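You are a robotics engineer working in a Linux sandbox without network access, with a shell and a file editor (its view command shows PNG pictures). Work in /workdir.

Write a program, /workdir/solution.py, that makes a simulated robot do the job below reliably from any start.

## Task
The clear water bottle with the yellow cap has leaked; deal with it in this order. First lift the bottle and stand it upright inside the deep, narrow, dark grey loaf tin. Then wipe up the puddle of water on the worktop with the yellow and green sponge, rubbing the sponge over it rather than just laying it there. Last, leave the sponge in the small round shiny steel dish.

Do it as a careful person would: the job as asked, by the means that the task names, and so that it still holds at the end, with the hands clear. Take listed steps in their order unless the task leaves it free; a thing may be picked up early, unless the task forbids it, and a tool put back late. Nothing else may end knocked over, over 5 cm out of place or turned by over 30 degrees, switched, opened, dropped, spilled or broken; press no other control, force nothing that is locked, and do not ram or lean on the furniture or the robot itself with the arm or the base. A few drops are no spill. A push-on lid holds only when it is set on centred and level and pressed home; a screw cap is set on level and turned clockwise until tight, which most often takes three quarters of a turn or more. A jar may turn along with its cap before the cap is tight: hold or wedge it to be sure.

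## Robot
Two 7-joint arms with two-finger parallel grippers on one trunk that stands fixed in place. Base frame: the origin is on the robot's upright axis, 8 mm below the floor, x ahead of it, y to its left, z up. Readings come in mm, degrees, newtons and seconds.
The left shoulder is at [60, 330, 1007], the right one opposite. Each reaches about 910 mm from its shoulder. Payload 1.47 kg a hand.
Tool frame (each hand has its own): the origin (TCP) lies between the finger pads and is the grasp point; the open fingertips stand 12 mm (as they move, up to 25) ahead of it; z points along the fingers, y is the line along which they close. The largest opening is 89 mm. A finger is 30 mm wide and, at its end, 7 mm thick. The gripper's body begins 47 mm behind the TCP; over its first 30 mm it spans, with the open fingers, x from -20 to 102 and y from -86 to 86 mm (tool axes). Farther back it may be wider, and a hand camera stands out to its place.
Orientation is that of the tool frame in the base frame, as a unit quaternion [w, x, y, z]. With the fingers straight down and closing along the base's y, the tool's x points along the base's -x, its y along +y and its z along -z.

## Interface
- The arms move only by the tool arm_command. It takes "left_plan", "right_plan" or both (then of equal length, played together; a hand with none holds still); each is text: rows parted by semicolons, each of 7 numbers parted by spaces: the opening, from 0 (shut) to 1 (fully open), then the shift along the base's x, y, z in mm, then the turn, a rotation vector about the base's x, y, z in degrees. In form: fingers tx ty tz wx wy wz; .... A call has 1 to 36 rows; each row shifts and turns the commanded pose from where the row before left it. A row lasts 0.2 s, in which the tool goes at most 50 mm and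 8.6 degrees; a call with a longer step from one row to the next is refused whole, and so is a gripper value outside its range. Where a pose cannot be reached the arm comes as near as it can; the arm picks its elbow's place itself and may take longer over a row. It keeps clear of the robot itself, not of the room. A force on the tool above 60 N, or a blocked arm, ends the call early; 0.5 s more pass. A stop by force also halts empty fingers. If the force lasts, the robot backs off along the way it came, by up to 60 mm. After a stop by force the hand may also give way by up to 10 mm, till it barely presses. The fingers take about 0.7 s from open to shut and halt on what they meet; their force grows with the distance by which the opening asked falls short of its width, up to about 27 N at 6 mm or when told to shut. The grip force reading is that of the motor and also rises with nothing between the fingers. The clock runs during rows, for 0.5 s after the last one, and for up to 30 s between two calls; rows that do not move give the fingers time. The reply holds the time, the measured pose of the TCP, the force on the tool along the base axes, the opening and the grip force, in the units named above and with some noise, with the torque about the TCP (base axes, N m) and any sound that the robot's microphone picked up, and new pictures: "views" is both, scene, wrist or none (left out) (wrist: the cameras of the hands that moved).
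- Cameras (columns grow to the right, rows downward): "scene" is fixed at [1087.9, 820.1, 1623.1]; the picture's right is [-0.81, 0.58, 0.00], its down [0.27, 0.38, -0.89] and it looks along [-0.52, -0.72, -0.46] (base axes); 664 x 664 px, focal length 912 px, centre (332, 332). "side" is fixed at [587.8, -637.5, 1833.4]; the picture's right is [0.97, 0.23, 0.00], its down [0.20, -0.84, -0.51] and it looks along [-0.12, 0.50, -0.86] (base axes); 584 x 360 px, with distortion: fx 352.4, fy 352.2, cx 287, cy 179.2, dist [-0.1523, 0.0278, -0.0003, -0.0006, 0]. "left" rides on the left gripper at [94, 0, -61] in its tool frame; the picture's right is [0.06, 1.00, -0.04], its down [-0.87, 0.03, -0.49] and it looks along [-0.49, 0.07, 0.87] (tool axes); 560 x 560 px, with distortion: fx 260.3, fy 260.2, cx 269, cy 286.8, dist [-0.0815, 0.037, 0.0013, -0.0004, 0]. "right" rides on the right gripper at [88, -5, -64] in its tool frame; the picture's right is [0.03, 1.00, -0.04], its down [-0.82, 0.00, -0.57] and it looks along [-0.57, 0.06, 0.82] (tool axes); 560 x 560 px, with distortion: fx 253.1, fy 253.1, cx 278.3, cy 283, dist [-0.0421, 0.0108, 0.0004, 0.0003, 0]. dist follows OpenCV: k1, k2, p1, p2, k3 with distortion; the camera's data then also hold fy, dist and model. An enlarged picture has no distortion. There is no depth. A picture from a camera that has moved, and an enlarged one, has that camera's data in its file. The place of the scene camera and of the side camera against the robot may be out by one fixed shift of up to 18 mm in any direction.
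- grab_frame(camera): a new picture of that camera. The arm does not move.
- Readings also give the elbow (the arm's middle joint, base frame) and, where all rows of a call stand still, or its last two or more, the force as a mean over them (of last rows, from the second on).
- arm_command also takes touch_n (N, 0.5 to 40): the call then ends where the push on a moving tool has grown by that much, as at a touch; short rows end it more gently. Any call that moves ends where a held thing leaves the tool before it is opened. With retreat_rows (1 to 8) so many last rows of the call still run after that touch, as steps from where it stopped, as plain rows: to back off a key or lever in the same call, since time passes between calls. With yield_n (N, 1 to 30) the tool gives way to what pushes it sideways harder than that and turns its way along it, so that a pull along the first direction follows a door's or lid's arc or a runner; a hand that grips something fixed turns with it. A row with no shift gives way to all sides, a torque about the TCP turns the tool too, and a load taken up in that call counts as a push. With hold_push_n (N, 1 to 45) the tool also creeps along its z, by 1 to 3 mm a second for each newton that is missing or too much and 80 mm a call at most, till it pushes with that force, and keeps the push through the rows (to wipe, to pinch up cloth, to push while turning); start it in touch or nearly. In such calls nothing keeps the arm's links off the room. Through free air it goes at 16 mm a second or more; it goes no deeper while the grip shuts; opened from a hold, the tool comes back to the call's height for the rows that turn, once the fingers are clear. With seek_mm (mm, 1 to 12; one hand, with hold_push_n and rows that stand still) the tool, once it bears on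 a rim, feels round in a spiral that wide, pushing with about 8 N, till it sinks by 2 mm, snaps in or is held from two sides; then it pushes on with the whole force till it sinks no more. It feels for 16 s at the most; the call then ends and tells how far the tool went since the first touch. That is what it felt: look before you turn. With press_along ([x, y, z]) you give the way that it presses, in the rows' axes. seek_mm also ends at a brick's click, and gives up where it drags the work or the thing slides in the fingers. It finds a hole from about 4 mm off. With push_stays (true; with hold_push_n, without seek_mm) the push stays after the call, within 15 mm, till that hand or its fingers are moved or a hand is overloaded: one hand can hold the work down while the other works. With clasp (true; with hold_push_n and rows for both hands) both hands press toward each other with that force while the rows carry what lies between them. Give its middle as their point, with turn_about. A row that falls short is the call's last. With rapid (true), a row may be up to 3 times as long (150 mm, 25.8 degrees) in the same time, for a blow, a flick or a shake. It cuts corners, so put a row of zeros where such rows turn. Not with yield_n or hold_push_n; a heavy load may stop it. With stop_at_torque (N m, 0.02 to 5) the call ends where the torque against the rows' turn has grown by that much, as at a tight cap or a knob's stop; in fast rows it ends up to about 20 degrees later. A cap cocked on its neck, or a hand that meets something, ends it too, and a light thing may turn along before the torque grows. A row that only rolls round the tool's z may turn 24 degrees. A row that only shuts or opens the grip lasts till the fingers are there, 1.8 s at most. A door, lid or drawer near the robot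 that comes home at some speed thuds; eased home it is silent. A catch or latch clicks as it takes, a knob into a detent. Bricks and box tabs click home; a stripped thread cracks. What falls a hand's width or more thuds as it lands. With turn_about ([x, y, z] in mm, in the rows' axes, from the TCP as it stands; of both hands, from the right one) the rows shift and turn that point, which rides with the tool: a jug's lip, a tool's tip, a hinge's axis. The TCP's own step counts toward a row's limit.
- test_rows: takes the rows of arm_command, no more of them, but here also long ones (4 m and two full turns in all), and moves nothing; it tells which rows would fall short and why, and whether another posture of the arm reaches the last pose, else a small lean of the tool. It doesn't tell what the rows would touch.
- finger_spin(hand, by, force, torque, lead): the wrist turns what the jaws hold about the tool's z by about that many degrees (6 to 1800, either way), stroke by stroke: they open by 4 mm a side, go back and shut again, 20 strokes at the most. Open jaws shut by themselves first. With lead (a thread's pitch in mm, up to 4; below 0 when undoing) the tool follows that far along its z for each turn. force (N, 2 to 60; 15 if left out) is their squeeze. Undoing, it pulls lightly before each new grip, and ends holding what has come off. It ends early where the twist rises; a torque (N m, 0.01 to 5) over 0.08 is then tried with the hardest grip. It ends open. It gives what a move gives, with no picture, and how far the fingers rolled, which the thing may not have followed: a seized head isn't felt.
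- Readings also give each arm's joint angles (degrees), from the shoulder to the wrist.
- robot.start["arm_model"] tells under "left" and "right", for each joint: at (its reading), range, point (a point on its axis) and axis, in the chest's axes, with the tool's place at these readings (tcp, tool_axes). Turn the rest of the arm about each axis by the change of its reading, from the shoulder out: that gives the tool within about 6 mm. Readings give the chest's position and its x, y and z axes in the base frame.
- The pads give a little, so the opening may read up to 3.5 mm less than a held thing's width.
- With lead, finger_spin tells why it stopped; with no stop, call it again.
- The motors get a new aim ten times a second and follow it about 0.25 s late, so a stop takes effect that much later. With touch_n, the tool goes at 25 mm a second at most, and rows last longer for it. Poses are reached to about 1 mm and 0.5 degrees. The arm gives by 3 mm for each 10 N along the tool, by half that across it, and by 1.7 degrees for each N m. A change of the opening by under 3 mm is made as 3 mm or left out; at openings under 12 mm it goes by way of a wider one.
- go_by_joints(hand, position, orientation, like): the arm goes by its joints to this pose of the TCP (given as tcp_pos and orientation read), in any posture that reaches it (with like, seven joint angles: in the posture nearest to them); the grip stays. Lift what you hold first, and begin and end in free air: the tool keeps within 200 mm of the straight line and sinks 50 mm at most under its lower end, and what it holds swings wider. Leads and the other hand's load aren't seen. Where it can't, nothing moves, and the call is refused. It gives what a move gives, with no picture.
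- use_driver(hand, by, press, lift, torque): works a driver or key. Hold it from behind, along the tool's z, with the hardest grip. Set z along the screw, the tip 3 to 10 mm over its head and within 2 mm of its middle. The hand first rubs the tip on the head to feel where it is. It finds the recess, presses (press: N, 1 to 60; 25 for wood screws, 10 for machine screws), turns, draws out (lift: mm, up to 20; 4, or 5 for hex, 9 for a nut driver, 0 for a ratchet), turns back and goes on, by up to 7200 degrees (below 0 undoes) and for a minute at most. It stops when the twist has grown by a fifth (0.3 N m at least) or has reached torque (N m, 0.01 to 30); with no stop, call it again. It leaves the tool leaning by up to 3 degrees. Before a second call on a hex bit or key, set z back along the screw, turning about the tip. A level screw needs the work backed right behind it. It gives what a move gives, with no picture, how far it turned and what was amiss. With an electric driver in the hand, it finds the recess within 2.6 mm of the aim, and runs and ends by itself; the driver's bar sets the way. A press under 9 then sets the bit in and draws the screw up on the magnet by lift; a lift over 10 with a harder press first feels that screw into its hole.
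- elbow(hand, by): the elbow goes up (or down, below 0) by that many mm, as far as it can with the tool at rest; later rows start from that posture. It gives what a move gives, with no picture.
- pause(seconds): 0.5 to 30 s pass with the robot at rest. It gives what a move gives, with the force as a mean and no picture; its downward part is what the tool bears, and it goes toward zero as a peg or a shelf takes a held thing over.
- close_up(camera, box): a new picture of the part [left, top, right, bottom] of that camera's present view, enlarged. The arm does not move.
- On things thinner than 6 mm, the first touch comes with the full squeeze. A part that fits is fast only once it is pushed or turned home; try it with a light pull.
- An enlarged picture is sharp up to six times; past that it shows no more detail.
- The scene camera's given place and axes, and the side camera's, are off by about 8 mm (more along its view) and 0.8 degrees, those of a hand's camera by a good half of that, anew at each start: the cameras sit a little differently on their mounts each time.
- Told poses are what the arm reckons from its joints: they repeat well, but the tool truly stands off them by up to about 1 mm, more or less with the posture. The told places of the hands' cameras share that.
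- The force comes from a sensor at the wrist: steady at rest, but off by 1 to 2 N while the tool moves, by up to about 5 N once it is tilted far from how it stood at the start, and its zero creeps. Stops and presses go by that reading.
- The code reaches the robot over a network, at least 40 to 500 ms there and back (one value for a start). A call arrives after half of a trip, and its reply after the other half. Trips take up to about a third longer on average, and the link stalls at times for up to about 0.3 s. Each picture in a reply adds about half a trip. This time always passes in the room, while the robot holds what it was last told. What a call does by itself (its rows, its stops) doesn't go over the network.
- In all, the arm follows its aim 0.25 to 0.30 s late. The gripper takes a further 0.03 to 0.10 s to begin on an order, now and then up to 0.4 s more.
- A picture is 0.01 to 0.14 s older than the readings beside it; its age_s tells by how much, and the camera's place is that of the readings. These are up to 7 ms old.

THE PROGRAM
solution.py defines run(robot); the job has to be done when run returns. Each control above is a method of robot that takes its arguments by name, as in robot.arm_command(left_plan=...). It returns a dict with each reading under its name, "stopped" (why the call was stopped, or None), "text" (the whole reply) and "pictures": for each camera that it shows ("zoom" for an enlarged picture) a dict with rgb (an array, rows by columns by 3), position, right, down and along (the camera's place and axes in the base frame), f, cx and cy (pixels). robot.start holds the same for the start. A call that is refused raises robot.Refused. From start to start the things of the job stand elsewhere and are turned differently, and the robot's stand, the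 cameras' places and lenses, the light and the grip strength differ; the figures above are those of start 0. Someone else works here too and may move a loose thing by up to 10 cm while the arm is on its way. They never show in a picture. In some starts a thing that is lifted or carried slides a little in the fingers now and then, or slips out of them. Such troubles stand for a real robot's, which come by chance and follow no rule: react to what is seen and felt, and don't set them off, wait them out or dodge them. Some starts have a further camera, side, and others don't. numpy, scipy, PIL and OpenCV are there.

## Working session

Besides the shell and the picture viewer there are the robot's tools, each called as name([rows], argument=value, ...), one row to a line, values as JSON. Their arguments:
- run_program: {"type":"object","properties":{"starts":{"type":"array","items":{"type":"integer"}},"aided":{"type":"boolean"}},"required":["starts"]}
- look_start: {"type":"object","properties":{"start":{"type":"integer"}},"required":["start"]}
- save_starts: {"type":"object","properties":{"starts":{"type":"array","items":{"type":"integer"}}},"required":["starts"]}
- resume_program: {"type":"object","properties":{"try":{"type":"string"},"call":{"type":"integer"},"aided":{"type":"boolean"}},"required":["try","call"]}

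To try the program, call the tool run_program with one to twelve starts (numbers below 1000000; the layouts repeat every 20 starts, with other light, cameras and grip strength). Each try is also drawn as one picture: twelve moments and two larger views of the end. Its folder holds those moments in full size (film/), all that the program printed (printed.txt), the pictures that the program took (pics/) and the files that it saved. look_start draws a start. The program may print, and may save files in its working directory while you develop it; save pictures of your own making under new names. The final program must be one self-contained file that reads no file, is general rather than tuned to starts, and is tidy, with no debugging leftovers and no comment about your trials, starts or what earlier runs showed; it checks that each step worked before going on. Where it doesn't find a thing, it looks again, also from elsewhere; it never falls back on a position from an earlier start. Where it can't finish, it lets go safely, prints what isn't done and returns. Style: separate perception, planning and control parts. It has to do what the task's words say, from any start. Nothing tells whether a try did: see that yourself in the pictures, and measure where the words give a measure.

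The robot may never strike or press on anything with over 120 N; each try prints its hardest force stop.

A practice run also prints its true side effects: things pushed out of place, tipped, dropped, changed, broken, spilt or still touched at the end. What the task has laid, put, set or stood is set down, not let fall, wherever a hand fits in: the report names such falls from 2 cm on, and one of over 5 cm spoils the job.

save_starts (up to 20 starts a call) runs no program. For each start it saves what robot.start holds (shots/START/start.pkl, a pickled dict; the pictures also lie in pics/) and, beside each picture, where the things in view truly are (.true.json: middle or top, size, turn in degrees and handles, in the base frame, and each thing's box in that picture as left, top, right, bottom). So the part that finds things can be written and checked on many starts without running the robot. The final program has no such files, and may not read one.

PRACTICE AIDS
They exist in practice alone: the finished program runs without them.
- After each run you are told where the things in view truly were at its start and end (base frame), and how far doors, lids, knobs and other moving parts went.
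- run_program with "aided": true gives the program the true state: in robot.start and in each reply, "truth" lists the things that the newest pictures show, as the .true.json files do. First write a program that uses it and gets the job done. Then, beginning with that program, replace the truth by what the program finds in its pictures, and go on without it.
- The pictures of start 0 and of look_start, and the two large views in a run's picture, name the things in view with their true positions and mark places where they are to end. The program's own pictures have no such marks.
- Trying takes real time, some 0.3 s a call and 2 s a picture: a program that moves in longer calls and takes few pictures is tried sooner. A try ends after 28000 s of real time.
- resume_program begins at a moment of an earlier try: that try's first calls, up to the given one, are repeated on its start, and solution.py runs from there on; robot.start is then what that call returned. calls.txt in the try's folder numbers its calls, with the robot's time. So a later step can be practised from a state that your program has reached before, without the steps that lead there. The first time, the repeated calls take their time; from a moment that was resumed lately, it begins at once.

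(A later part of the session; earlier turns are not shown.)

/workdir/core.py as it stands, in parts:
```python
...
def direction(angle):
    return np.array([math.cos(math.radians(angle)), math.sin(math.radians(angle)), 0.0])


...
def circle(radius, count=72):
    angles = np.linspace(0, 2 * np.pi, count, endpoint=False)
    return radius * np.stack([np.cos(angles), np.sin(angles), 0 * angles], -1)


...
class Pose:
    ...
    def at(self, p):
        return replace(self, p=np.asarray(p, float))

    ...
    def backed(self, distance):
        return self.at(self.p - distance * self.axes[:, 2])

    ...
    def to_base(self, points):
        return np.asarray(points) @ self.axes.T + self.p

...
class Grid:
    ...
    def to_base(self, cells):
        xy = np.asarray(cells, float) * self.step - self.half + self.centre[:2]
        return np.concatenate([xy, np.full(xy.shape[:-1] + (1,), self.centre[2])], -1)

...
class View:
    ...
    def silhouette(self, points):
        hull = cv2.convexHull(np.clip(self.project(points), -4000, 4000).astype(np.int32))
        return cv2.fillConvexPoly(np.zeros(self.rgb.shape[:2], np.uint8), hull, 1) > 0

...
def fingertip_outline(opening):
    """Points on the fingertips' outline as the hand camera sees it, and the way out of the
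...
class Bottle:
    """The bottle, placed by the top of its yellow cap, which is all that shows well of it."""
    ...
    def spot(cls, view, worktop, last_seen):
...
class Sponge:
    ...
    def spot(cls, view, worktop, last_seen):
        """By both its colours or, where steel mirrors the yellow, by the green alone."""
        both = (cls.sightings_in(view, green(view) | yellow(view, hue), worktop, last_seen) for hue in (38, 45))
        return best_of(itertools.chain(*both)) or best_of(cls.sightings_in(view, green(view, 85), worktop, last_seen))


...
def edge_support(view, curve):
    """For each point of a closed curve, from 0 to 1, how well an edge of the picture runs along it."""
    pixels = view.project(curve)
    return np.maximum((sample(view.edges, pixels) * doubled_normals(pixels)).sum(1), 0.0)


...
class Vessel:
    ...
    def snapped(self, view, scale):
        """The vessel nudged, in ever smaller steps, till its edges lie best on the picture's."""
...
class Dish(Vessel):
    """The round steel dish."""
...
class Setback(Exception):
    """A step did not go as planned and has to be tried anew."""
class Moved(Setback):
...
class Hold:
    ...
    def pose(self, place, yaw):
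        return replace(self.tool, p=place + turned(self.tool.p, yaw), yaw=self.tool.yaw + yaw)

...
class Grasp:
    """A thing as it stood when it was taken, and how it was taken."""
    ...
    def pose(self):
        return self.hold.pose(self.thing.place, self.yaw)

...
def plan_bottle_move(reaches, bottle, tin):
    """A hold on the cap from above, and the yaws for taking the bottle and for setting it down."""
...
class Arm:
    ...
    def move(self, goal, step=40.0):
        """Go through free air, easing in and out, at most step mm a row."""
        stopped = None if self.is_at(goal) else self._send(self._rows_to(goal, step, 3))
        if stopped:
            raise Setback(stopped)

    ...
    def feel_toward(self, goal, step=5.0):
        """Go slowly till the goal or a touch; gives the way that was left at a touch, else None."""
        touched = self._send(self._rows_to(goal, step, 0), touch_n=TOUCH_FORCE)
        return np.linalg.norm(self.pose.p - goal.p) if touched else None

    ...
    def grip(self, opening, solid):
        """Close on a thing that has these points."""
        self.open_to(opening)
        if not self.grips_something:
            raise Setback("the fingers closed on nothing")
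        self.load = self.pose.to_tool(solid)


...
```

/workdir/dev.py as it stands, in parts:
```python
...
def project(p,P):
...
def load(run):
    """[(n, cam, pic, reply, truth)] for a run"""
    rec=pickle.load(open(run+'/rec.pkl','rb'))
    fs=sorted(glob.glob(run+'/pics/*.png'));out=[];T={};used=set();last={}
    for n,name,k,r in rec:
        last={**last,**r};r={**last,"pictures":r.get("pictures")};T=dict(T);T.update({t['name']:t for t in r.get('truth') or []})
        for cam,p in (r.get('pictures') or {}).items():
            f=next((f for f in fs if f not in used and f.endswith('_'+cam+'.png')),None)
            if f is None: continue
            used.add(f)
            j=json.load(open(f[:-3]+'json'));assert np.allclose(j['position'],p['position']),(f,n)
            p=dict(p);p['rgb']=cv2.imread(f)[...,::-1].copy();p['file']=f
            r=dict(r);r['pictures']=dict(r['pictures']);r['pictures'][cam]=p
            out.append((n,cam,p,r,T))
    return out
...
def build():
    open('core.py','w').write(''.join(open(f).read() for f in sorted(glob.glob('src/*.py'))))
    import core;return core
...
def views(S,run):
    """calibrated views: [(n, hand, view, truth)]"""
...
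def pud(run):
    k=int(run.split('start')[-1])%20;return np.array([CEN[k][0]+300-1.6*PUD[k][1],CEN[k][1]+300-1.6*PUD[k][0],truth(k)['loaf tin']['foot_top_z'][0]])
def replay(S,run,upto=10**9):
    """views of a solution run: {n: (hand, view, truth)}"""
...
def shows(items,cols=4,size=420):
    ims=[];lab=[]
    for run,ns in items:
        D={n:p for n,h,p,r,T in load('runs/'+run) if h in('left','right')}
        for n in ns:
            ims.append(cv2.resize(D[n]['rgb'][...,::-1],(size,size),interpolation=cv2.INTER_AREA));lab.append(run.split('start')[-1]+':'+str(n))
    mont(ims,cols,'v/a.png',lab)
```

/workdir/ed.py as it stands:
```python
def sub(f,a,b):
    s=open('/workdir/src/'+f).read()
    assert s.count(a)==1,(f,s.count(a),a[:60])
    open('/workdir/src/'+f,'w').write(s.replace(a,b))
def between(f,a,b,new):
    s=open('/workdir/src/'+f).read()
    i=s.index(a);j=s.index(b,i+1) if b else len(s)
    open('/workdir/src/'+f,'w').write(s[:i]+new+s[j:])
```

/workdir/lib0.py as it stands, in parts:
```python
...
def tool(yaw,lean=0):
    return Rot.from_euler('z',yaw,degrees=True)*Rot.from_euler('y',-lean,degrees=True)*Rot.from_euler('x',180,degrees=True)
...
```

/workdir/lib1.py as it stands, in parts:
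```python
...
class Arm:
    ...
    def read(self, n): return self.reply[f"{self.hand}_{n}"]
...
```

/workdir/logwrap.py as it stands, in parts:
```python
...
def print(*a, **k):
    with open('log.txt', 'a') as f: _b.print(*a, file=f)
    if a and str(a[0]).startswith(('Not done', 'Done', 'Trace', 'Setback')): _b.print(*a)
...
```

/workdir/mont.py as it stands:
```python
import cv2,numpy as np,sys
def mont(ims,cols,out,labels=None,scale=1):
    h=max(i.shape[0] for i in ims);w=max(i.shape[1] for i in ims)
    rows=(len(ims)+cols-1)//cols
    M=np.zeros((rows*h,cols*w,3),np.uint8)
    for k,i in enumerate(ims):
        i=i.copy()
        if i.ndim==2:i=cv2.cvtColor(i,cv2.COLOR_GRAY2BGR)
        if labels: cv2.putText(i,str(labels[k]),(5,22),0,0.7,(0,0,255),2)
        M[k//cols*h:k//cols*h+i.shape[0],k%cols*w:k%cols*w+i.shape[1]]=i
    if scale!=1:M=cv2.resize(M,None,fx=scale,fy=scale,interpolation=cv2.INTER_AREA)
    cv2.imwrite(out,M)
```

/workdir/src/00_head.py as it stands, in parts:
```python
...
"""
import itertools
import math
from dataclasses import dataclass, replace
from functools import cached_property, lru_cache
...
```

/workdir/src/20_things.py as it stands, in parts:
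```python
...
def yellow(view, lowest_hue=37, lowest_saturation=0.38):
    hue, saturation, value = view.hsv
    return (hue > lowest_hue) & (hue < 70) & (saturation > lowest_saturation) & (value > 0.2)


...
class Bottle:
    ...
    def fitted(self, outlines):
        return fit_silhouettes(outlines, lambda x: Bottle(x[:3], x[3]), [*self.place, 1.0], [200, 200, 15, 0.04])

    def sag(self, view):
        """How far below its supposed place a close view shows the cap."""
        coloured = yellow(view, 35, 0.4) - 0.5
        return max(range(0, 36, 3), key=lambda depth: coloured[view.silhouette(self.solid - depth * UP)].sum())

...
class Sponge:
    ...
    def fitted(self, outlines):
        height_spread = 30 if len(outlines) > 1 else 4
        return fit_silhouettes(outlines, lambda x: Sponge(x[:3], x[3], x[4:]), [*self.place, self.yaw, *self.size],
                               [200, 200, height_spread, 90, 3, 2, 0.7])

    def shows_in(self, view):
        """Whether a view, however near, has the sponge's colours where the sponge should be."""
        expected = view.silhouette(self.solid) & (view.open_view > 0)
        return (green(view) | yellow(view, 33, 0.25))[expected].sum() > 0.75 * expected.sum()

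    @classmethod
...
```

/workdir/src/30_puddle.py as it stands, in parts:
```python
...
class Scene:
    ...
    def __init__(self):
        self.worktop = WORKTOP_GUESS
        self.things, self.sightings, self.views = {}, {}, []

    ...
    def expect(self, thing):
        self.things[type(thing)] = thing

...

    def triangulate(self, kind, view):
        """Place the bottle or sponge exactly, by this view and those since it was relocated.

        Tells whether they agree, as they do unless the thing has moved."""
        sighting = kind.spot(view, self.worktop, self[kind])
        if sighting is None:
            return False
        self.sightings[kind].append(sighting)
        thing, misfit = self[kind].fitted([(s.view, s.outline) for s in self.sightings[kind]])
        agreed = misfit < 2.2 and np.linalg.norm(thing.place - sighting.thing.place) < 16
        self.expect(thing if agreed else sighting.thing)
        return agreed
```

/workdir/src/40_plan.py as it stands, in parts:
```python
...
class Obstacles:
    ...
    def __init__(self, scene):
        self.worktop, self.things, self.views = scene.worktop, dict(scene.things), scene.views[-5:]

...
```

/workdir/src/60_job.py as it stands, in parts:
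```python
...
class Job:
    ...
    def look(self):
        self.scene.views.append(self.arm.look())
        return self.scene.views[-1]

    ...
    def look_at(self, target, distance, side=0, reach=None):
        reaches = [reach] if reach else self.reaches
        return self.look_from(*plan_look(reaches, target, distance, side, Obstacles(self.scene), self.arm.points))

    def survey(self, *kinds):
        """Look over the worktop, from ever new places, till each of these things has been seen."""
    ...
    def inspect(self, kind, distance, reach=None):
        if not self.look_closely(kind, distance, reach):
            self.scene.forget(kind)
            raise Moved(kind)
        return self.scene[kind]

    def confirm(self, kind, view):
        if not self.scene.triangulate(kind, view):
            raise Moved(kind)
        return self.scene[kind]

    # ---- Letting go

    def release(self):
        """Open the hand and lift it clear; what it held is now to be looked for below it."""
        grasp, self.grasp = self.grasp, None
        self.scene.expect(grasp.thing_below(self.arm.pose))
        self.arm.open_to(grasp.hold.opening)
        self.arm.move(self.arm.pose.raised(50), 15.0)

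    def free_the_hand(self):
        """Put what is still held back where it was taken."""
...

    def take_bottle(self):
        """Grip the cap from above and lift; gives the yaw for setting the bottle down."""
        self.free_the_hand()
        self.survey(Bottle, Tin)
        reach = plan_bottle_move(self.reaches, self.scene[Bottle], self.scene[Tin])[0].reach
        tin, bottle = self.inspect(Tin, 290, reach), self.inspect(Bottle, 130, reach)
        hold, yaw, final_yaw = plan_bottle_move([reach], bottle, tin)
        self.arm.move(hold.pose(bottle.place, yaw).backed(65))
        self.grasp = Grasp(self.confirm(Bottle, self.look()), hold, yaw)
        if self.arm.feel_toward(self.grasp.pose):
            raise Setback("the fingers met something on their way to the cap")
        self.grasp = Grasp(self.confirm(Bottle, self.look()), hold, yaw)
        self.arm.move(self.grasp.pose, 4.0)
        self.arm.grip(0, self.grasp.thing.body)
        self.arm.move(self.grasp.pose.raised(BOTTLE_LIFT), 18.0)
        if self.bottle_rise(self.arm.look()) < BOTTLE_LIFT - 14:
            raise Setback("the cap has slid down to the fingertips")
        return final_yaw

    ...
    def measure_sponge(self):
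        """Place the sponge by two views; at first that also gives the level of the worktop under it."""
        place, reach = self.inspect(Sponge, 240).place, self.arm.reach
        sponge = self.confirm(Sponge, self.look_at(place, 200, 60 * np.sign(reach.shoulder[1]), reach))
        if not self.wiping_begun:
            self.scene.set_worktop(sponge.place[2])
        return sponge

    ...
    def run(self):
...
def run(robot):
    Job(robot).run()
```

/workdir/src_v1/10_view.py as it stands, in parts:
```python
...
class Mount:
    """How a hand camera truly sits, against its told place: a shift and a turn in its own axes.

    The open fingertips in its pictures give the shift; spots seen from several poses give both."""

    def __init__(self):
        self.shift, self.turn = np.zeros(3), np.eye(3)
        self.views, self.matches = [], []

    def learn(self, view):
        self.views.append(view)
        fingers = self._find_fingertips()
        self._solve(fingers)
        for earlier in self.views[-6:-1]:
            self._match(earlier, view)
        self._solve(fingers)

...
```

run_program(starts=[11,12,13,14,15,16,17,18,19,28,22,27], aided=true)

```text
start 11: the program ran to its end; ended at 325 s after 101 calls; force stops 0; side effects: none; picture: runs/010_start11/film.png
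truly, at the start (base frame, mm): water bottle middle [538.0, -449.0, 1006.0], turned 149.0 degrees; loaf tin middle [498.0, -100.0, 943.0], turned -6.0 degrees; sponge middle [778.0, 121.0, 927.0]; steel parts dish middle [565.0, 374.0, 926.0], turned -81.0 degrees; lid middle [538.0, -449.0, 1095.0], turned 149.0 degrees; oven temperature sensor middle [654.0, -204.0, 916.0], turned -94.0 degrees; baking tray middle [482.0, -431.0, 919.0], turned -95.0 degrees; cross screwdriver middle [719.0, 26.0, 925.0], turned -24.0 degrees
truly, at the end (base frame, mm): water bottle middle [500.0, -101.0, 1006.0], turned -165.0 degrees; loaf tin middle [498.0, -100.0, 943.0], turned -6.0 degrees; sponge middle [566.0, 372.0, 931.0]; steel parts dish middle [566.0, 374.0, 926.0], turned -81.0 degrees; baking tray middle [482.0, -431.0, 919.0], turned -95.0 degrees
truly, parts that move: multimeter dial turns from 0 (shut) to 120 (open) degrees: 0 at the start, 0 to 0 on the way, 0 at the end; spare pack release button turns from 0 (shut) to 14 (open) degrees: -0 at the start, -0 to -0 on the way, -0 at the end
Setback: the bottle is not where it was
Done.

start 12: the program ran to its end; ended at 289 s after 91 calls; force stops 0; side effects: none; picture: runs/010_start12/film.png
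truly, at the start (base frame, mm): water bottle middle [481.0, -523.0, 1016.0], turned 155.0 degrees; loaf tin middle [524.0, -98.0, 952.0], turned -8.0 degrees; sponge middle [762.0, 76.0, 935.0]; steel parts dish middle [515.0, 268.0, 935.0], turned 16.0 degrees; lid middle [481.0, -523.0, 1107.0], turned 155.0 degrees
truly, at the end (base frame, mm): water bottle middle [524.0, -98.0, 1016.0], turned -145.0 degrees; loaf tin middle [524.0, -98.0, 952.0], turned -8.0 degrees; sponge middle [515.0, 268.0, 939.0]; steel parts dish middle [515.0, 268.0, 935.0], turned 16.0 degrees; baking tray middle [553.0, -451.0, 929.0], turned -91.0 degrees
truly, parts that move: multimeter dial turns from 0 (shut) to 120 (open) degrees: 0 at the start, 0 to 0 on the way, 0 at the end; spare pack release button turns from 0 (shut) to 14 (open) degrees: -0 at the start, -0 to -0 on the way, -0 at the end
Done.

start 13: the program ran to its end; ended at 319 s after 93 calls; force stops 0; side effects: none; picture: runs/010_start13/film.png
truly, at the start (base frame, mm): water bottle middle [572.0, -371.0, 1016.0], turned -160.0 degrees; loaf tin middle [526.0, -173.0, 953.0], turned -12.0 degrees; sponge middle [730.0, 80.0, 937.0]; steel parts dish middle [585.0, 226.0, 936.0], turned 82.0 degrees; lid middle [572.0, -371.0, 1105.0], turned -160.0 degrees
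truly, at the end (base frame, mm): water bottle middle [528.0, -172.0, 1016.0], turned -145.0 degrees; loaf tin middle [526.0, -173.0, 953.0], turned -12.0 degrees; sponge middle [586.0, 228.0, 941.0]; steel parts dish middle [586.0, 226.0, 936.0], turned 82.0 degrees; baking tray middle [494.0, -459.0, 929.0], turned -96.0 degrees; lid middle [528.0, -172.0, 1105.0], turned -145.0 degrees
truly, parts that move: multimeter dial turns from 0 (shut) to 120 (open) degrees: 0 at the start, 0 to 0 on the way, 0 at the end; spare pack release button turns from 0 (shut) to 14 (open) degrees: -0 at the start, -0 to -0 on the way, -0 at the end
Setback: the sponge did not come down on the dish's floor
Done.

start 14: the program ran to its end; ended at 312 s after 116 calls; force stops 0; side effects: none; picture: runs/010_start14/film.png
truly, at the start (base frame, mm): water bottle middle [544.0, -348.0, 1004.0], turned -49.0 degrees; loaf tin middle [507.0, -61.0, 939.0], turned -2.0 degrees; sponge middle [590.0, 181.0, 923.0]; steel parts dish middle [412.0, 373.0, 923.0], turned -68.0 degrees; lid middle [544.0, -348.0, 1093.0], turned -49.0 degrees; cross screwdriver middle [705.0, 84.0, 922.0], turned 21.0 degrees
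truly, at the end (base frame, mm): water bottle middle [506.0, -62.0, 1003.0], turned -20.0 degrees; loaf tin middle [507.0, -61.0, 939.0], turned -2.0 degrees; sponge middle [412.0, 373.0, 927.0]; steel parts dish middle [412.0, 373.0, 923.0], turned -68.0 degrees; baking tray middle [537.0, -380.0, 916.0], turned -84.0 degrees
truly, parts that move: tool drawer slides from 0 (shut) to 400 (open) mm: 0 at the start, 0 to 0 on the way, 0 at the end; multimeter dial turns from 0 (shut) to 120 (open) degrees: 0 at the start, 0 to 0 on the way, 0 at the end; spares drawer slides from 0 (shut) to 400 (open) mm: 0 at the start, 0 to 0 on the way, 0 at the end
Setback: it slipped out of the fingers
Setback: the cap has slid down to the fingertips
Done.

start 15: the program ran to its end; ended at 170 s after 63 calls; force stops 0; side effects: sponge was laid on the spill, not wiped over it; picture: runs/010_start15/film.png
truly, at the start (base frame, mm): water bottle middle [606.0, -454.0, 1018.0], turned -167.0 degrees; loaf tin middle [548.0, -81.0, 952.0], turned -12.0 degrees; sponge middle [686.0, 188.0, 934.0]; steel parts dish middle [449.0, 316.0, 933.0], turned 73.0 degrees
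truly, at the end (base frame, mm): water bottle middle [606.0, -454.0, 1018.0], turned -167.0 degrees; loaf tin middle [548.0, -81.0, 952.0], turned -12.0 degrees; sponge middle [686.0, 188.0, 934.0]; steel parts dish middle [449.0, 316.0, 933.0], turned 73.0 degrees; lid middle [606.0, -454.0, 1112.0], turned -167.0 degrees; baking tray middle [587.0, -382.0, 926.0], turned -84.0 degrees
Setback: the bottle is not where it was
Setback: the bottle is not where it was
Setback: the bottle is not where it was
Setback: the bottle is not where it was
Setback: the bottle is not where it was
Setback: the bottle is not where it was
Not done: stand the bottle in the tin; wipe up the puddle; leave the sponge in the dish; see that the bottle still stands in the tin

start 16: the program ran to its end; ended at 247 s after 85 calls; force stops 0; side effects: none; picture: runs/010_start16/film.png
truly, at the start (base frame, mm): water bottle middle [569.0, -353.0, 1004.0], turned 93.0 degrees; loaf tin middle [487.0, -12.0, 939.0], turned 6.0 degrees; sponge middle [687.0, 225.0, 922.0]; steel parts dish middle [497.0, 474.0, 922.0], turned -68.0 degrees; lid middle [569.0, -353.0, 1095.0], turned 93.0 degrees
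truly, at the end (base frame, mm): water bottle middle [487.0, -11.0, 1004.0], turned 131.0 degrees; loaf tin middle [487.0, -12.0, 939.0], turned 6.0 degrees; sponge middle [496.0, 473.0, 926.0]; steel parts dish middle [497.0, 474.0, 922.0], turned -68.0 degrees; baking tray middle [532.0, -359.0, 915.0], turned -87.0 degrees
truly, parts that move: multimeter dial turns from 0 (shut) to 120 (open) degrees: 0 at the start, 0 to 0 on the way, 0 at the end
Done.

start 17: the program ran to its end; ended at 324 s after 92 calls; force stops 0; side effects: none; picture: runs/010_start17/film.png
truly, at the start (base frame, mm): water bottle middle [539.0, -451.0, 1018.0], turned 130.0 degrees; loaf tin middle [566.0, -127.0, 952.0], turned 1.0 degrees; sponge middle [735.0, 155.0, 935.0]; steel parts dish middle [534.0, 222.0, 934.0], turned -100.0 degrees; lid middle [539.0, -451.0, 1111.0], turned 130.0 degrees
truly, at the end (base frame, mm): water bottle middle [569.0, -126.0, 1018.0], turned 164.0 degrees; loaf tin middle [566.0, -127.0, 952.0], turned 1.0 degrees; sponge middle [533.0, 223.0, 939.0]; steel parts dish middle [534.0, 222.0, 934.0], turned -100.0 degrees; baking tray middle [558.0, -421.0, 928.0], turned -89.0 degrees
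truly, parts that move: multimeter dial turns from 0 (shut) to 120 (open) degrees: 0 at the start, 0 to 0 on the way, 0 at the end
Done.

start 18: the program ran to its end; ended at 288 s after 89 calls; force stops 0; side effects: none; picture: runs/010_start18/film.png
truly, at the start (base frame, mm): water bottle middle [560.0, -341.0, 1007.0], turned 121.0 degrees; loaf tin middle [483.0, -100.0, 941.0], turned 161.0 degrees; sponge middle [691.0, 158.0, 924.0]; steel parts dish middle [518.0, 351.0, 924.0], turned -15.0 degrees; lid middle [560.0, -341.0, 1099.0], turned 121.0 degrees
truly, at the end (base frame, mm): water bottle middle [481.0, -99.0, 1006.0], turned 151.0 degrees; loaf tin middle [483.0, -100.0, 941.0], turned 161.0 degrees; sponge middle [516.0, 351.0, 928.0]; steel parts dish middle [518.0, 351.0, 924.0], turned -15.0 degrees; baking tray middle [510.0, -431.0, 917.0], turned -91.0 degrees; lid middle [481.0, -99.0, 1098.0], turned 151.0 degrees
truly, parts that move: multimeter dial turns from 0 (shut) to 120 (open) degrees: 0 at the start, 0 to 0 on the way, 0 at the end
Done.

start 19: the program ran to its end; ended at 302 s after 98 calls; force stops 0; side effects: none; picture: runs/010_start19/film.png
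truly, at the start (base frame, mm): water bottle middle [381.0, -476.0, 1015.0], turned -11.0 degrees; loaf tin middle [481.0, -181.0, 949.0], turned 169.0 degrees; sponge middle [695.0, 34.0, 931.0]; steel parts dish middle [507.0, 223.0, 931.0], turned -61.0 degrees; lid middle [380.0, -476.0, 1108.0], turned -11.0 degrees
truly, at the end (base frame, mm): water bottle middle [482.0, -181.0, 1015.0], turned 34.0 degrees; loaf tin middle [481.0, -181.0, 949.0], turned 169.0 degrees; sponge middle [508.0, 225.0, 935.0]; steel parts dish middle [507.0, 223.0, 931.0], turned -61.0 degrees; lid middle [482.0, -181.0, 1107.0], turned 34.0 degrees; baking tray middle [468.0, -509.0, 925.0], turned -97.0 degrees
truly, parts that move: multimeter dial turns from 0 (shut) to 120 (open) degrees: 0 at the start, 0 to 0 on the way, 0 at the end
Done.

start 28: the program did not end by itself; ended at 140 s after 61 calls; force stops 0; side effects: sponge is still touched; sponge was laid on the spill, not wiped over it; picture: runs/010_start28/film.png
truly, at the start (base frame, mm): water bottle middle [59.0, -648.0, 1007.0], turned 0.0 degrees; loaf tin middle [331.0, -436.0, 940.0], turned -20.0 degrees; sponge middle [706.0, -430.0, 921.0]; steel parts dish middle [514.0, -123.0, 921.0], turned 35.0 degrees; lid middle [59.0, -648.0, 1103.0], turned 0.0 degrees; baking tray middle [130.0, -687.0, 914.0], turned -128.0 degrees; browned thermal fuse middle [227.0, -833.0, 911.0], turned -129.0 degrees; new thermal fuse middle [307.0, -749.0, 911.0], turned -107.0 degrees
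truly, at the end (base frame, mm): water bottle middle [330.0, -434.0, 1007.0], turned 75.0 degrees; loaf tin middle [331.0, -436.0, 940.0], turned -20.0 degrees; sponge middle [416.0, -297.0, 1019.0]; steel parts dish middle [514.0, -123.0, 921.0], turned 35.0 degrees; lid middle [330.0, -434.0, 1103.0], turned 75.0 degrees; cross screwdriver middle [564.0, -427.0, 921.0], turned -74.0 degrees; oven temperature sensor middle [420.0, -579.0, 911.0], turned -140.0 degrees; spares drawer middle [634.0, -313.0, 738.0], slid to 0.0 (shut 0.0, open 400.0); black test probe middle [557.0, -620.0, 913.0], turned -73.0 degrees; enamel broiler pan middle [765.0, -197.0, 916.0], turned -134.0 degrees; black lead plug middle [540.0, -695.0, 951.0], turned -128.0 degrees; red lead plug middle [519.0, -722.0, 951.0], turned -128.0 degrees
truly, parts that move: multimeter dial turns from 0 (shut) to 120 (open) degrees: 0 at the start, 0 to 0 on the way, 0 at the end; spare pack release button turns from 0 (shut) to 14 (open) degrees: -0 at the start, -0 to -0 on the way, -0 at the end; spares drawer slides from 0 (shut) to 400 (open) mm: 0 at the start, 0 to 0 on the way, 0 at the end

start 22: the program ran to its end; ended at 290 s after 93 calls; force stops 0; side effects: none; picture: runs/010_start22/film.png
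truly, at the start (base frame, mm): water bottle middle [455.0, -511.0, 1018.0], turned -132.0 degrees; loaf tin middle [547.0, -137.0, 950.0], turned -13.0 degrees; sponge middle [716.0, 114.0, 931.0]; steel parts dish middle [544.0, 294.0, 931.0], turned 86.0 degrees; lid middle [455.0, -511.0, 1114.0], turned -132.0 degrees; baking tray middle [545.0, -458.0, 925.0], turned -90.0 degrees
truly, at the end (base frame, mm): water bottle middle [547.0, -136.0, 1018.0], turned -87.0 degrees; loaf tin middle [547.0, -137.0, 950.0], turned -13.0 degrees; sponge middle [542.0, 291.0, 935.0]; steel parts dish middle [544.0, 294.0, 931.0], turned 86.0 degrees; baking tray middle [545.0, -458.0, 925.0], turned -90.0 degrees; lid middle [547.0, -136.0, 1114.0], turned -87.0 degrees
truly, parts that move: tool drawer slides from 0 (shut) to 400 (open) mm: 0 at the start, 0 to 0 on the way, 0 at the end; multimeter dial turns from 0 (shut) to 120 (open) degrees: 0 at the start, 0 to 0 on the way, 0 at the end; spares drawer slides from 0 (shut) to 400 (open) mm: 0 at the start, 0 to 0 on the way, 0 at the end
Setback: the bottle is not where it was
Done.

start 27: the program ran to its end; ended at 310 s after 87 calls; force stops 0; side effects: none; picture: runs/010_start27/film.png
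truly, at the start (base frame, mm): water bottle middle [435.0, -446.0, 1015.0], turned 117.0 degrees; loaf tin middle [514.0, -90.0, 951.0], turned 8.0 degrees; sponge middle [750.0, 140.0, 935.0]; steel parts dish middle [478.0, 337.0, 934.0], turned -29.0 degrees; lid middle [435.0, -446.0, 1105.0], turned 117.0 degrees; baking tray middle [517.0, -391.0, 927.0], turned -89.0 degrees; cross screwdriver middle [724.0, 75.0, 933.0], turned -16.0 degrees; oven temperature sensor middle [678.0, -156.0, 924.0], turned -88.0 degrees
truly, at the end (base frame, mm): water bottle middle [517.0, -88.0, 1015.0], turned 162.0 degrees; loaf tin middle [514.0, -90.0, 951.0], turned 8.0 degrees; sponge middle [478.0, 337.0, 939.0]; steel parts dish middle [478.0, 337.0, 934.0], turned -29.0 degrees; baking tray middle [517.0, -391.0, 927.0], turned -89.0 degrees
truly, parts that move: multimeter dial turns from 0 (shut) to 120 (open) degrees: 0 at the start, 0 to 0 on the way, 0 at the end
Done.
```

```bash
cd /workdir && export OMP_NUM_THREADS=1 OPENBLAS_NUM_THREADS=1; for s in 11 22 15; do echo == $s; grep -B8 -m1 "^Setback" runs/010_start$s/log.txt | cut -c1-110; done; echo == 13;  grep -B9 -m1 "^Setback" runs/010_start13/log.txt | cut -c1-110; echo == 14; grep -B5 "^Setback" runs/010_start14/log.txt | cut -c1-150; echo == 28; ls runs/010_start28; tail -5 runs/010_start28/printed.txt; tail -8 runs/010_start28/log.txt | cut -c1-130; tail -3 runs/010_start28/calls.txt; grep -c "False" runs/010*/log.txt; grep wet_share runs/010*/log.txt
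```

```text
== 11
# 11 grab_frame right
    relocate Bottle True [ 536.8 -450.3 1099.4] 0.0 0.99 merit 0.052
# 12 40.2 r [520.9, -446.0, 1153.8] ypr -15 15 -0 F [-0.1, -0.1, 0.3] o 88.8 0.1 J 6 -12 -17 103 -5 73 4 
# 13 grab_frame right
    triangulate Bottle True [ 537.4 -450.7 1096.7] 0.0 0.99 merit 0.046
# 14 44.9 r [538.0, -449.8, 1089.1] ypr -15 15 -0 F [-0.1, -0.3, 0.2] o 88.8 0.1 J 5 -9 -17 111 -4 63 4 touch_
# 15 grab_frame right
    triangulate Bottle False [ 541.  -451.4 1101.1] 0.0 1.0 merit 0.034
Setback: the bottle is not where it was
== 22
# 11 grab_frame right
    relocate Bottle True [ 452.6 -510.5 1132.2] 0.0 1.01 merit 0.048
# 12 40.1 r [438.1, -502.3, 1187.5] ypr -30 15 -0 F [0.5, 0.1, 0.1] o 88.8 0.0 J 10 -23 -24 105 -14 81 16 
# 13 grab_frame right
    triangulate Bottle True [ 454.2 -512.7 1119.2] 0.0 0.99 merit 0.047
# 14 45.0 r [454.3, -511.9, 1109.9] ypr -30 15 0 F [0.0, -0.1, 0.0] o 88.8 0.1 J 8 -23 -26 117 -14 68 16 touch
# 15 grab_frame right
    triangulate Bottle False [ 462.  -516.3 1126.5] 0.0 1.0 merit 0.042
Setback: the bottle is not where it was
== 15
# 12 grab_frame right
    relocate Bottle True [ 602.2 -452.1 1134.5] 0.0 1.01 merit 0.05
# 13 46.4 r [586.3, -447.8, 1189.8] ypr -15 15 0 F [-0.6, -0.2, -0.2] o 88.8 0.0 J -7 3 -5 80 0 80 2 
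# 14 grab_frame right
    triangulate Bottle True [ 606.3 -454.3 1114.8] 0.0 1.07 merit 0.047
# 15 52.9 r [605.2, -454.9, 1106.9] ypr -15 15 0 F [-0.5, -0.2, -0.3] o 88.8 0.1 J -7 4 -5 93 0 67 2 touch_n 
# 16 grab_frame right
    triangulate Bottle False [ 606.3 -454.3 1114.8] 0.0 1.07 merit 0.047
Setback: the bottle is not where it was
== 13
# 73 grab_frame left
    Dish shows_in True
    Scene stands Dish True
# 74 274.8 l [591.4, 224.6, 967.5] ypr -15 20 0 F [-0.9, 0.5, 1.6] o 44.1 5.8 J -3 1 14 122 1 36 -5 touch_n st
#    -> sponge [586.0, 226.0, 942.0] None None
# 75 grab_frame left
    Dish shows_in False
# 76 278.2 l [590.2, 224.9, 1009.2] ypr -15 20 0 F [-0.8, 0.2, -1.1] o 44.1 5.2 J -3 -1 13 118 2 43 -5 
#    -> sponge [585.0, 226.0, 982.0] None None
Setback: the sponge did not come down on the dish's floor
== 14
# 16 grab_frame right
    triangulate Bottle True [ 544.2 -348.3 1097.7] 0.0 1.02 merit 0.034
# 17 44.2 r [543.4, -348.5, 1089.5] ypr -0 15 -0 F [0.3, 0.0, 0.2] o 88.9 0.0 J -1 -11 0 113 0 62 -2 
# 18 45.8 r [543.4, -348.6, 1089.5] ypr 0 15 0 F [0.3, -0.4, 0.4] o 28.9 27.7 J -1 -11 0 113 0 62 -2 
# 19 47.3 r [544.0, -348.3, 1157.4] ypr -0 15 -0 F [0.2, -0.4, 0.6] o 0.0 22.5 J -1 -9 0 100 0 73 -2 stopped in row 6 (right hand): the held thing lef
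Setback: it slipped out of the fingers
--
# 31 66.7 r [544.1, -349.6, 1090.1] ypr 0 16 0 F [0.4, 0.2, 0.8] o 28.9 27.7 J 0 -11 -1 113 0 62 -3 
# 32 69.0 r [544.7, -348.9, 1187.1] ypr -0 15 0 F [0.2, -0.3, -3.7] o 29.2 28.4 J 0 -8 -1 94 0 79 -2 
#    -> water bottle [542.0, -349.0, 1073.0] -48.0 0
# 33 grab_frame right
    Job bottle_rise 73.76657791346634
Setback: the cap has slid down to the fingertips
== 28
calls.txt
film
film.png
log.txt
pics
printed.txt
solution.py
# 57 grab_frame right
    Sponge shows_in True
# 58 130.7 r [705.5, -426.9, 939.6] ypr -38 10 -0 F [-0.1, -0.1, 3.5] o 44.0 8.1 J -21 32 19 81 -18 60 40 
#    -> sponge [708.0, -430.0, 921.0] None None
# 59 132.2 r [704.9, -427.1, 951.3] ypr -38 10 -0 F [-0.2, -0.2, -0.3] o 43.6 7.2 J -21 31 19 80 -17 62 40 
#    -> sponge [707.0, -430.0, 930.0] None None
# 60 136.3 r [692.2, -417.1, 1042.7] ypr -38 10 -0 F [0.2, 0.1, -0.3] o 43.6 6.8 J -22 27 23 71 -17 75 39 
#    -> sponge [695.0, -420.0, 1021.0] None None
59 132.2 s arm_command
60 136.3 s arm_command
61 140.0 s arm_command
runs/010_start11/log.txt:1
runs/010_start12/log.txt:0
runs/010_start13/log.txt:1
runs/010_start14/log.txt:0
runs/010_start15/log.txt:6
runs/010_start16/log.txt:0
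runs/010_start17/log.txt:0
runs/010_start18/log.txt:0
runs/010_start19/log.txt:0
runs/010_start22/log.txt:1
runs/010_start27/log.txt:0
runs/010_start28/log.txt:0
runs/010_start11/log.txt:    Puddle wet_share 0.0
runs/010_start12/log.txt:    Puddle wet_share 0.0
runs/010_start13/log.txt:    Puddle wet_share 0.0
runs/010_start14/log.txt:    Puddle wet_share 0.0
runs/010_start16/log.txt:    Puddle wet_share 0.0
runs/010_start17/log.txt:    Puddle wet_share 0.0
runs/010_start18/log.txt:    Puddle wet_share 0.0
runs/010_start19/log.txt:    Puddle wet_share 0.0
runs/010_start22/log.txt:    Puddle wet_share 0.0
runs/010_start27/log.txt:    Puddle wet_share 0.0
```

```bash
cd /workdir && export OMP_NUM_THREADS=1 OPENBLAS_NUM_THREADS=1; rm -f v/a.png; cat runs/010_start28/printed.txt | head; ls -la runs/010_start28 | head; ls runs/010_start28/pics | wc -l; df -h /workdir | tail -1; du -sh runs; grep "Bottle" runs/010_start15/log.txt | cut -c1-100; cat > t_cap.py <<'E'
from dev import *
S=build();ims=[];lab=[]
for s,ns in ((11,[11,13,15]),(22,[11,13,15]),(15,[12,14,16])):
    V=replay(S,f'runs/010_start{s}',ns[-1])
    for n in ns:
        h,v,T=V[n];t=T['water bottle'];top=np.array([*t['centre'][:2],t['foot_top_z'][1]])
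        im=v.rgb[...,::-1].copy();b=S.Bottle(top)
        cv2.polylines(im,[cv2.convexHull(v.project(b.solid).astype(np.int32))],True,(0,0,255),1)
        si=S.Bottle.spot(v,914.,b)
        if si: cv2.polylines(im,[si.outline],True,(255,0,0),1)
        for p in v.project(v.tool.to_base(S.fingertip_outline(v.opening)[0])): cv2.circle(im,tuple(int(x) for x in p),1,(0,255,0))
        print(s,n,top,si and (si.thing.place,si.thing.scale,si.merit),v.mount.shift)
        ims.append(im[60:460,40:520]);lab.append(f'{s}:{n}')
mont(ims,3,'v/a.png',lab)
E
python t_cap.py
```

```text
total 1152
drwxr-xr-x  4 agent agent    4096 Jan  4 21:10 .
drwxr-xr-x 48 agent agent    4096 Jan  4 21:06 ..
-rw-r--r--  1 agent agent    1332 Jan  1  1970 calls.txt
drwxr-xr-x  2 agent agent    4096 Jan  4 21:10 film
-rw-r--r--  1 agent agent 1076134 Jan  1  1970 film.png
-rw-r--r--  1 agent agent    6583 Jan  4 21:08 log.txt
drwxr-xr-x  2 agent agent    4096 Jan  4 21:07 pics
-rw-r--r--  1 agent agent       0 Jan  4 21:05 printed.txt
-rw-r--r--  1 agent agent   72105 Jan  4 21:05 solution.py
52
/dev/vda        252G  2.4G   79G   3% /
797M	runs
    search Bottle None [ 596.6 -434.8 1139.4] 0.0 1.02 merit 0.029
    relocate Bottle True [ 602.2 -452.1 1134.5] 0.0 1.01 merit 0.05
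    triangulate Bottle True [ 606.3 -454.3 1114.8] 0.0 1.07 merit 0.047
    triangulate Bottle False [ 606.3 -454.3 1114.8] 0.0 1.07 merit 0.047
    relocate Bottle True [ 602.7 -453.4 1132.1] 0.0 1.01 merit 0.05
    triangulate Bottle True [ 605.6 -454.  1114.4] 0.0 1.07 merit 0.049
    triangulate Bottle False [ 605.6 -454.  1114.4] 0.0 1.07 merit 0.049
    relocate Bottle True [ 603.5 -453.7 1125.7] 0.0 1.01 merit 0.051
    triangulate Bottle True [ 605.5 -453.9 1113.6] 0.0 1.04 merit 0.048
    triangulate Bottle False [ 605.5 -453.9 1113.6] 0.0 1.04 merit 0.048
    relocate Bottle True [ 603.4 -453.6 1125.8] 0.0 1.01 merit 0.051
    triangulate Bottle True [ 605.4 -454.  1114. ] 0.0 1.04 merit 0.047
    triangulate Bottle False [ 605.4 -454.  1114. ] 0.0 1.04 merit 0.047
    relocate Bottle True [ 603.4 -453.7 1125.7] 0.0 1.01 merit 0.052
    triangulate Bottle True [ 605.4 -454.  1114. ] 0.0 1.06 merit 0.047
    triangulate Bottle False [ 605.4 -454.  1114. ] 0.0 1.06 merit 0.047
    relocate Bottle True [ 604.3 -453.6 1121.3] 0.0 1.01 merit 0.051
    triangulate Bottle True [ 605.5 -453.9 1114.2] 0.0 1.03 merit 0.046
    triangulate Bottle False [ 605.5 -453.9 1114.2] 0.0 1.03 merit 0.046
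11 11 [ 538. -449. 1098.] (array([ 536.8, -450.6, 1099. ]), np.float64(0.9905954124997616), np.float64(0.05231974416793947)) [ 1.6 -0.2  7.5]
11 13 [ 538. -449. 1098.] (array([ 536.4, -450.1, 1093.3]), np.float64(0.9930156675913131), np.float64(0.04578187983234673)) [ 1.6 -0.2  7.5]
11 15 [ 538. -449. 1098.] (array([ 541. , -451.4, 1101.1]), np.float64(0.9976003205322392), np.float64(0.03373998891891858)) [ 1.6 -0.2  7.5]
22 11 [ 455. -511. 1117.] (array([ 452.5, -510.6, 1132.8]), np.float64(1.012021147930926), np.float64(0.04755791562245955)) [ 0.7 -3.9 -5.6]
22 13 [ 455. -511. 1117.] (array([ 450.6, -510.9, 1108.6]), np.float64(1.0007613175164334), np.float64(0.04675475350135122)) [ 0.7 -3.9 -5.6]
22 15 [ 455. -511. 1117.] (array([ 462. , -516.3, 1126.5]), np.float64(1.0036571401948977), np.float64(0.04182697904091341)) [ 0.7 -3.9 -5.6]
15 12 [ 606. -454. 1115.] (array([ 602. , -451.9, 1135.2]), np.float64(1.012236256101614), np.float64(0.05014804310915631)) [  1.1  -1.1 -10.6]
15 14 [ 606. -454. 1115.] (array([ 607.3, -454.3, 1119.3]), np.float64(1.007615697523125), np.float64(0.047457691870996146)) [  1.1  -1.1 -10.6]
15 16 [ 606. -454. 1115.] None [  1.1  -1.1 -10.6]
```

View /workdir/v/a.png

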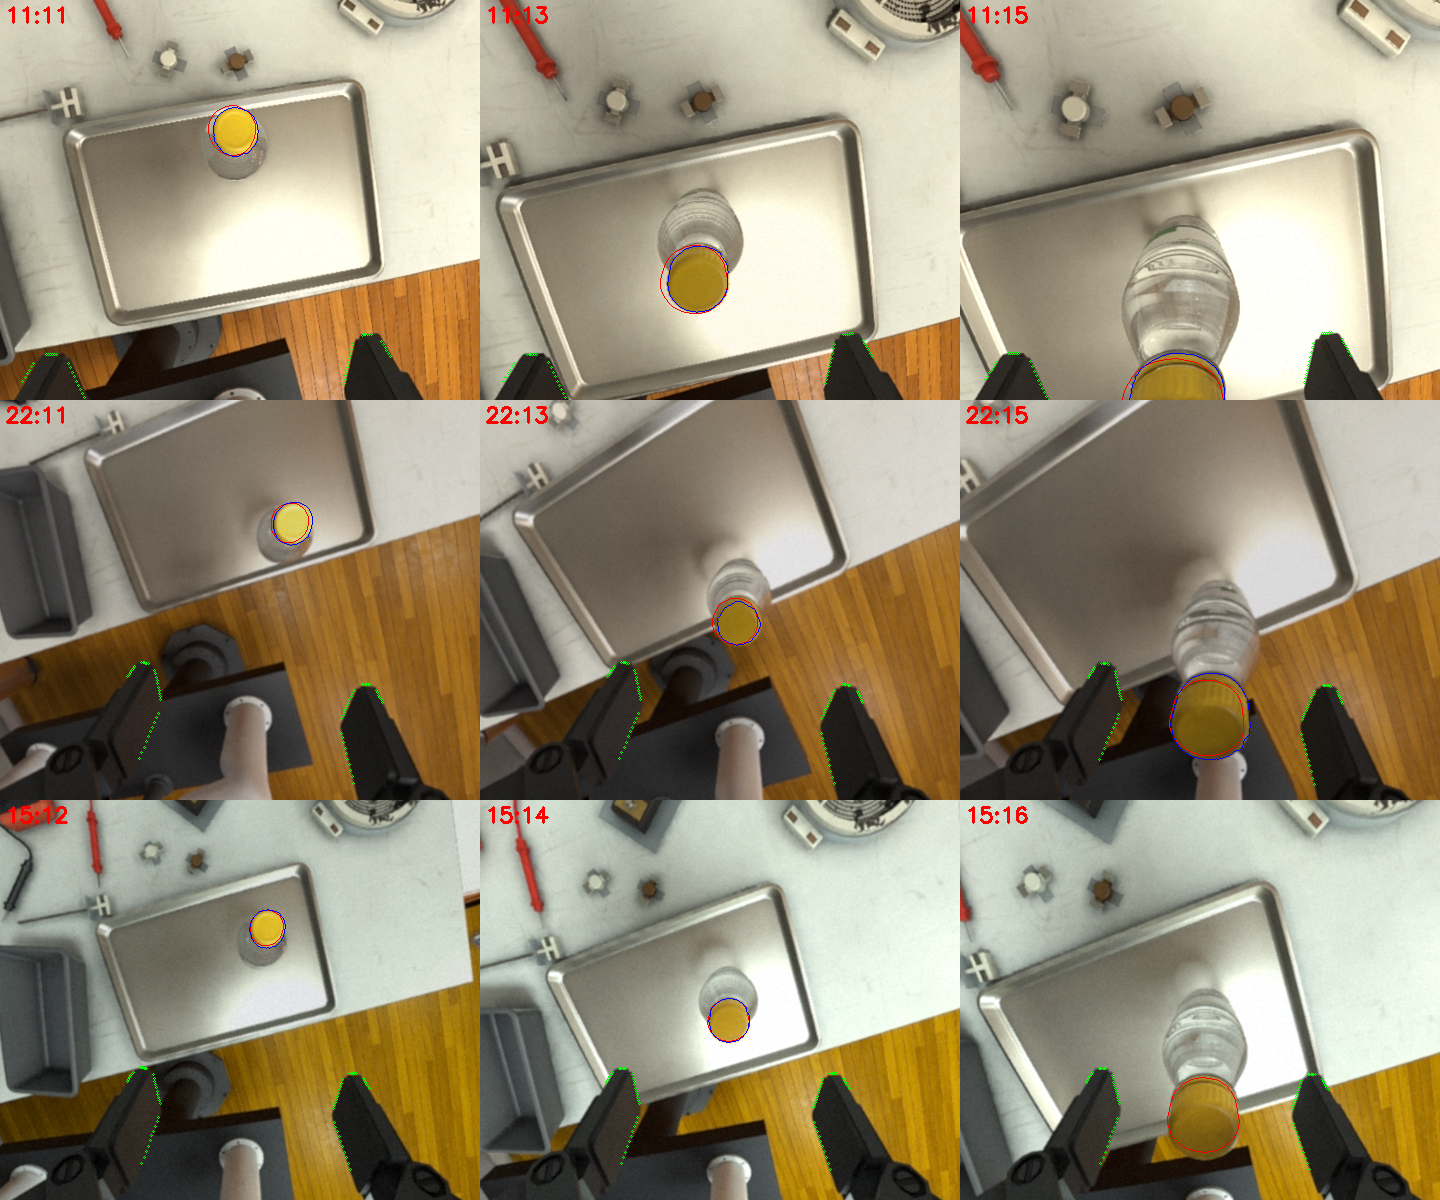

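```bash
cd /workdir && export OMP_NUM_THREADS=1 OPENBLAS_NUM_THREADS=1; cat > t_replay.py <<'E'
from dev import *
import resource,time
class Fake:
    class Refused(Exception): pass
    def __init__(s,run):
        s.rec=pickle.load(open(run+'/rec.pkl','rb'));s.i=0
        s.files={(n,h):p['file'] for n,h,p,r,T in load(run)}
        s.start=s.reply(0);s.t=time.process_time();s.m=0
    def reply(s,i):
        r=dict(s.rec[i][3]);r['pictures']={h:{**p,'rgb':cv2.imread(s.files[i,h])[...,::-1].copy()} for h,p in (r.get('pictures') or {}).items() if (i,h) in s.files};return r
    def __getattr__(s,name):
        def call(**k):
            s.i+=1;assert s.rec[s.i][1]==name,(s.i,name)
            m=resource.getrusage(0).ru_maxrss//1000;dt=time.process_time()-s.t
            if m>s.m+25 or dt>2: print(s.i,name,'MB',m,'cpu %.1f'%dt);s.m=m
            r=s.reply(s.i);s.t=time.process_time();return r
        return call
S=build();print('import',resource.getrusage(0).ru_maxrss//1000);S.run(Fake(sys.argv[1]));print(resource.getrusage(0).ru_maxrss//1000,time.process_time())
E
python t_replay.py runs/010_start16
python - <<'E'
from ed import *
sub('00_head.py','import itertools\nimport math\n','import copy\nimport itertools\nimport math\nfrom collections import deque\n')
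sub('10_view.py','''        self.views.append(view)
        fingers''','''        view = copy.copy(view)
        self.views.append(view)
        fingers''')
sub('30_puddle.py','{}, {}, []','{}, {}, deque(maxlen=5)')
sub('40_plan.py','scene.views[-5:]','list(scene.views)')
E
python t_replay.py runs/010_start16
```

```text
import 94
1 arm_command MB 170 cpu 0.3
5 arm_command MB 345 cpu 1.2
8 arm_command MB 345 cpu 6.4
30 arm_command MB 393 cpu 1.0
39 arm_command MB 393 cpu 2.6
48 arm_command MB 393 cpu 2.4
82 arm_command MB 420 cpu 0.4
Done.
436 25.426457692
import 94
1 arm_command MB 170 cpu 0.2
5 arm_command MB 345 cpu 1.1
8 arm_command MB 345 cpu 5.8
30 arm_command MB 371 cpu 1.0
39 arm_command MB 371 cpu 2.5
48 arm_command MB 371 cpu 2.3
Done.
371 23.844254053
```

```bash
cd /workdir && export OMP_NUM_THREADS=1 OPENBLAS_NUM_THREADS=1; rm -f v/a.png; python - <<'E'
from ed import *
between('30_puddle.py','    def triangulate(self',None,'''    def triangulate(self, kind, view):
        """Place the bottle or sponge exactly, by this view and those since it was relocated.

        Tells whether this view outlines it and agrees with them."""
        sighting = kind.spot(view, self.worktop, self[kind])
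        if sighting is None:
            return False
        sightings = [*self.sightings[kind], sighting]
        thing, misfit = self[kind].fitted([(s.view, s.outline) for s in sightings])
        if misfit > 2.5 or np.linalg.norm(thing.place - self[kind].place) > 40:
            return False
        self.expect(thing)
        self.sightings[kind] = sightings
        return True

''')
sub('20_things.py','''    def sag(self, view):''','''    def shows_in(self, view):
        """Whether a view has the cap's colour where the cap should be."""
        return yellow(view, 33, 0.25)[view.silhouette(self.solid)].mean() > 0.7

    def sag(self, view):''')
between('60_job.py','    def confirm(self','    # ---- Letting go','''    def pinpoint(self, kind, second_view):
        if not self.scene.triangulate(kind, second_view):
            raise Moved(kind)
        return self.scene[kind]

    def confirm(self, kind, view):
        if not (self.scene.triangulate(kind, view) or self.scene[kind].shows_in(view)):
            raise Moved(kind)
        return self.scene[kind]

''')
between('60_job.py','    def take_bottle','        self.arm.grip(0','''    def measure_bottle(self, reach):
        """Place the cap by two views; the second looks outward, to have the worktop behind the cap."""
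        self.inspect(Bottle, 130, reach)
        self.arm.move(self.arm.pose.at(self.arm.pose.to_base([-60, 0, 0])))
        return self.pinpoint(Bottle, self.look())

    def take_bottle(self):
        """Grip the cap from above and lift; gives the yaw for setting the bottle down."""
        self.free_the_hand()
        self.survey(Bottle, Tin)
        reach = plan_bottle_move(self.reaches, self.scene[Bottle], self.scene[Tin])[0].reach
        tin, bottle = self.inspect(Tin, 290, reach), self.measure_bottle(reach)
        hold, yaw, final_yaw = plan_bottle_move([reach], bottle, tin)
        self.arm.move(hold.pose(bottle.place, yaw).backed(65))
        self.grasp = Grasp(self.confirm(Bottle, self.look()), hold, yaw)
        self.arm.move(self.grasp.pose.backed(45), 15.0)
        if self.arm.feel_toward(self.grasp.pose):
            raise Setback("the fingers met something on their way to the cap")
        if not self.grasp.thing.shows_in(self.arm.look()):
            raise Moved(Bottle)
''')
sub('60_job.py','sponge = self.confirm(Sponge, self.look_at(place','sponge = self.pinpoint(Sponge, self.look_at(place')
E
sh mk.sh; cat > t_dish.py <<'E'
from dev import *
S=build();ims=[];lab=[]
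for run in sorted(glob.glob('runs/010*')):
    L=open(run+'/log.txt').read().split('\n')
    ns=[int(L[i-1].split()[1]) for i,l in enumerate(L) if 'Dish shows_in' in l and 'grab' in L[i-1] and 'touch_n' in L[i-2]+L[i-3]]
    if not ns: continue
    V=replay(S,run,ns[-1]);z=pud(run)[2]
    for n in ns:
        h,v,T=V[n];t=T['steel parts dish'];d=S.Dish(np.array([*t['centre'][:2],z]),0,t['size'][0]/151.4)
        e=d.snapped(v,d.scale);im=v.rgb[...,::-1].copy()
        sup=S.edge_support(v,e.rim)
        for p,s,sh in zip(v.project(e.rim),sup,v.shows(e.rim)): cv2.circle(im,tuple(int(x) for x in p),2,(0,int(255*s),255-int(255*s)) if sh else (255,0,0),-1)
        o=[]
        for r in (25,45,70):
          w=[]
          for a in range(0,360,45):
            m=S.Dish(d.place+r*S.direction(a),0,d.scale).snapped(v,d.scale);w.append(S.edge_support(v,m.rim).sum()/v.shows(m.rim).sum())
          o.append(round(float(max(w)),2))
        print(run,n,round(float(sup.sum()/v.shows(e.rim).sum()),2),v.shows(e.rim).sum(),o)
        ims.append(cv2.resize(im,(360,360),interpolation=cv2.INTER_AREA));lab.append(run[-2:]+':%d'%n)
mont(ims,4,'v/a.png',lab)
E
python t_dish.py
```

```text
1520 core.py
runs/010_start11 92 0.82 39 [0.43, 0.36, 0.28]
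runs/010_start12 82 0.82 39 [0.53, 0.33, 0.25]
runs/010_start13 75 0.28 37 [0.32, 0.25, 0.27]
runs/010_start13 84 0.77 38 [0.41, 0.27, 0.18]
runs/010_start14 107 0.82 39 [0.41, 0.25, 0.71]
runs/010_start16 76 0.86 41 [0.42, 0.28, 0.15]
runs/010_start17 82 0.94 45 [0.43, 0.27, 0.34]
runs/010_start18 80 0.75 39 [0.4, 0.28, 0.2]
runs/010_start19 89 0.77 39 [0.55, 0.26, 0.12]
runs/010_start22 84 0.8 41 [0.42, 0.38, 0.19]
runs/010_start27 78 0.9 33 [0.38, 0.29, 0.23]/workdir/t_dish.py:17: RuntimeWarning: invalid value encountered in scalar divide
  m=S.Dish(d.place+r*S.direction(a),0,d.scale).snapped(v,d.scale);w.append(S.edge_support(v,m.rim).sum()/v.shows(m.rim).sum())
```

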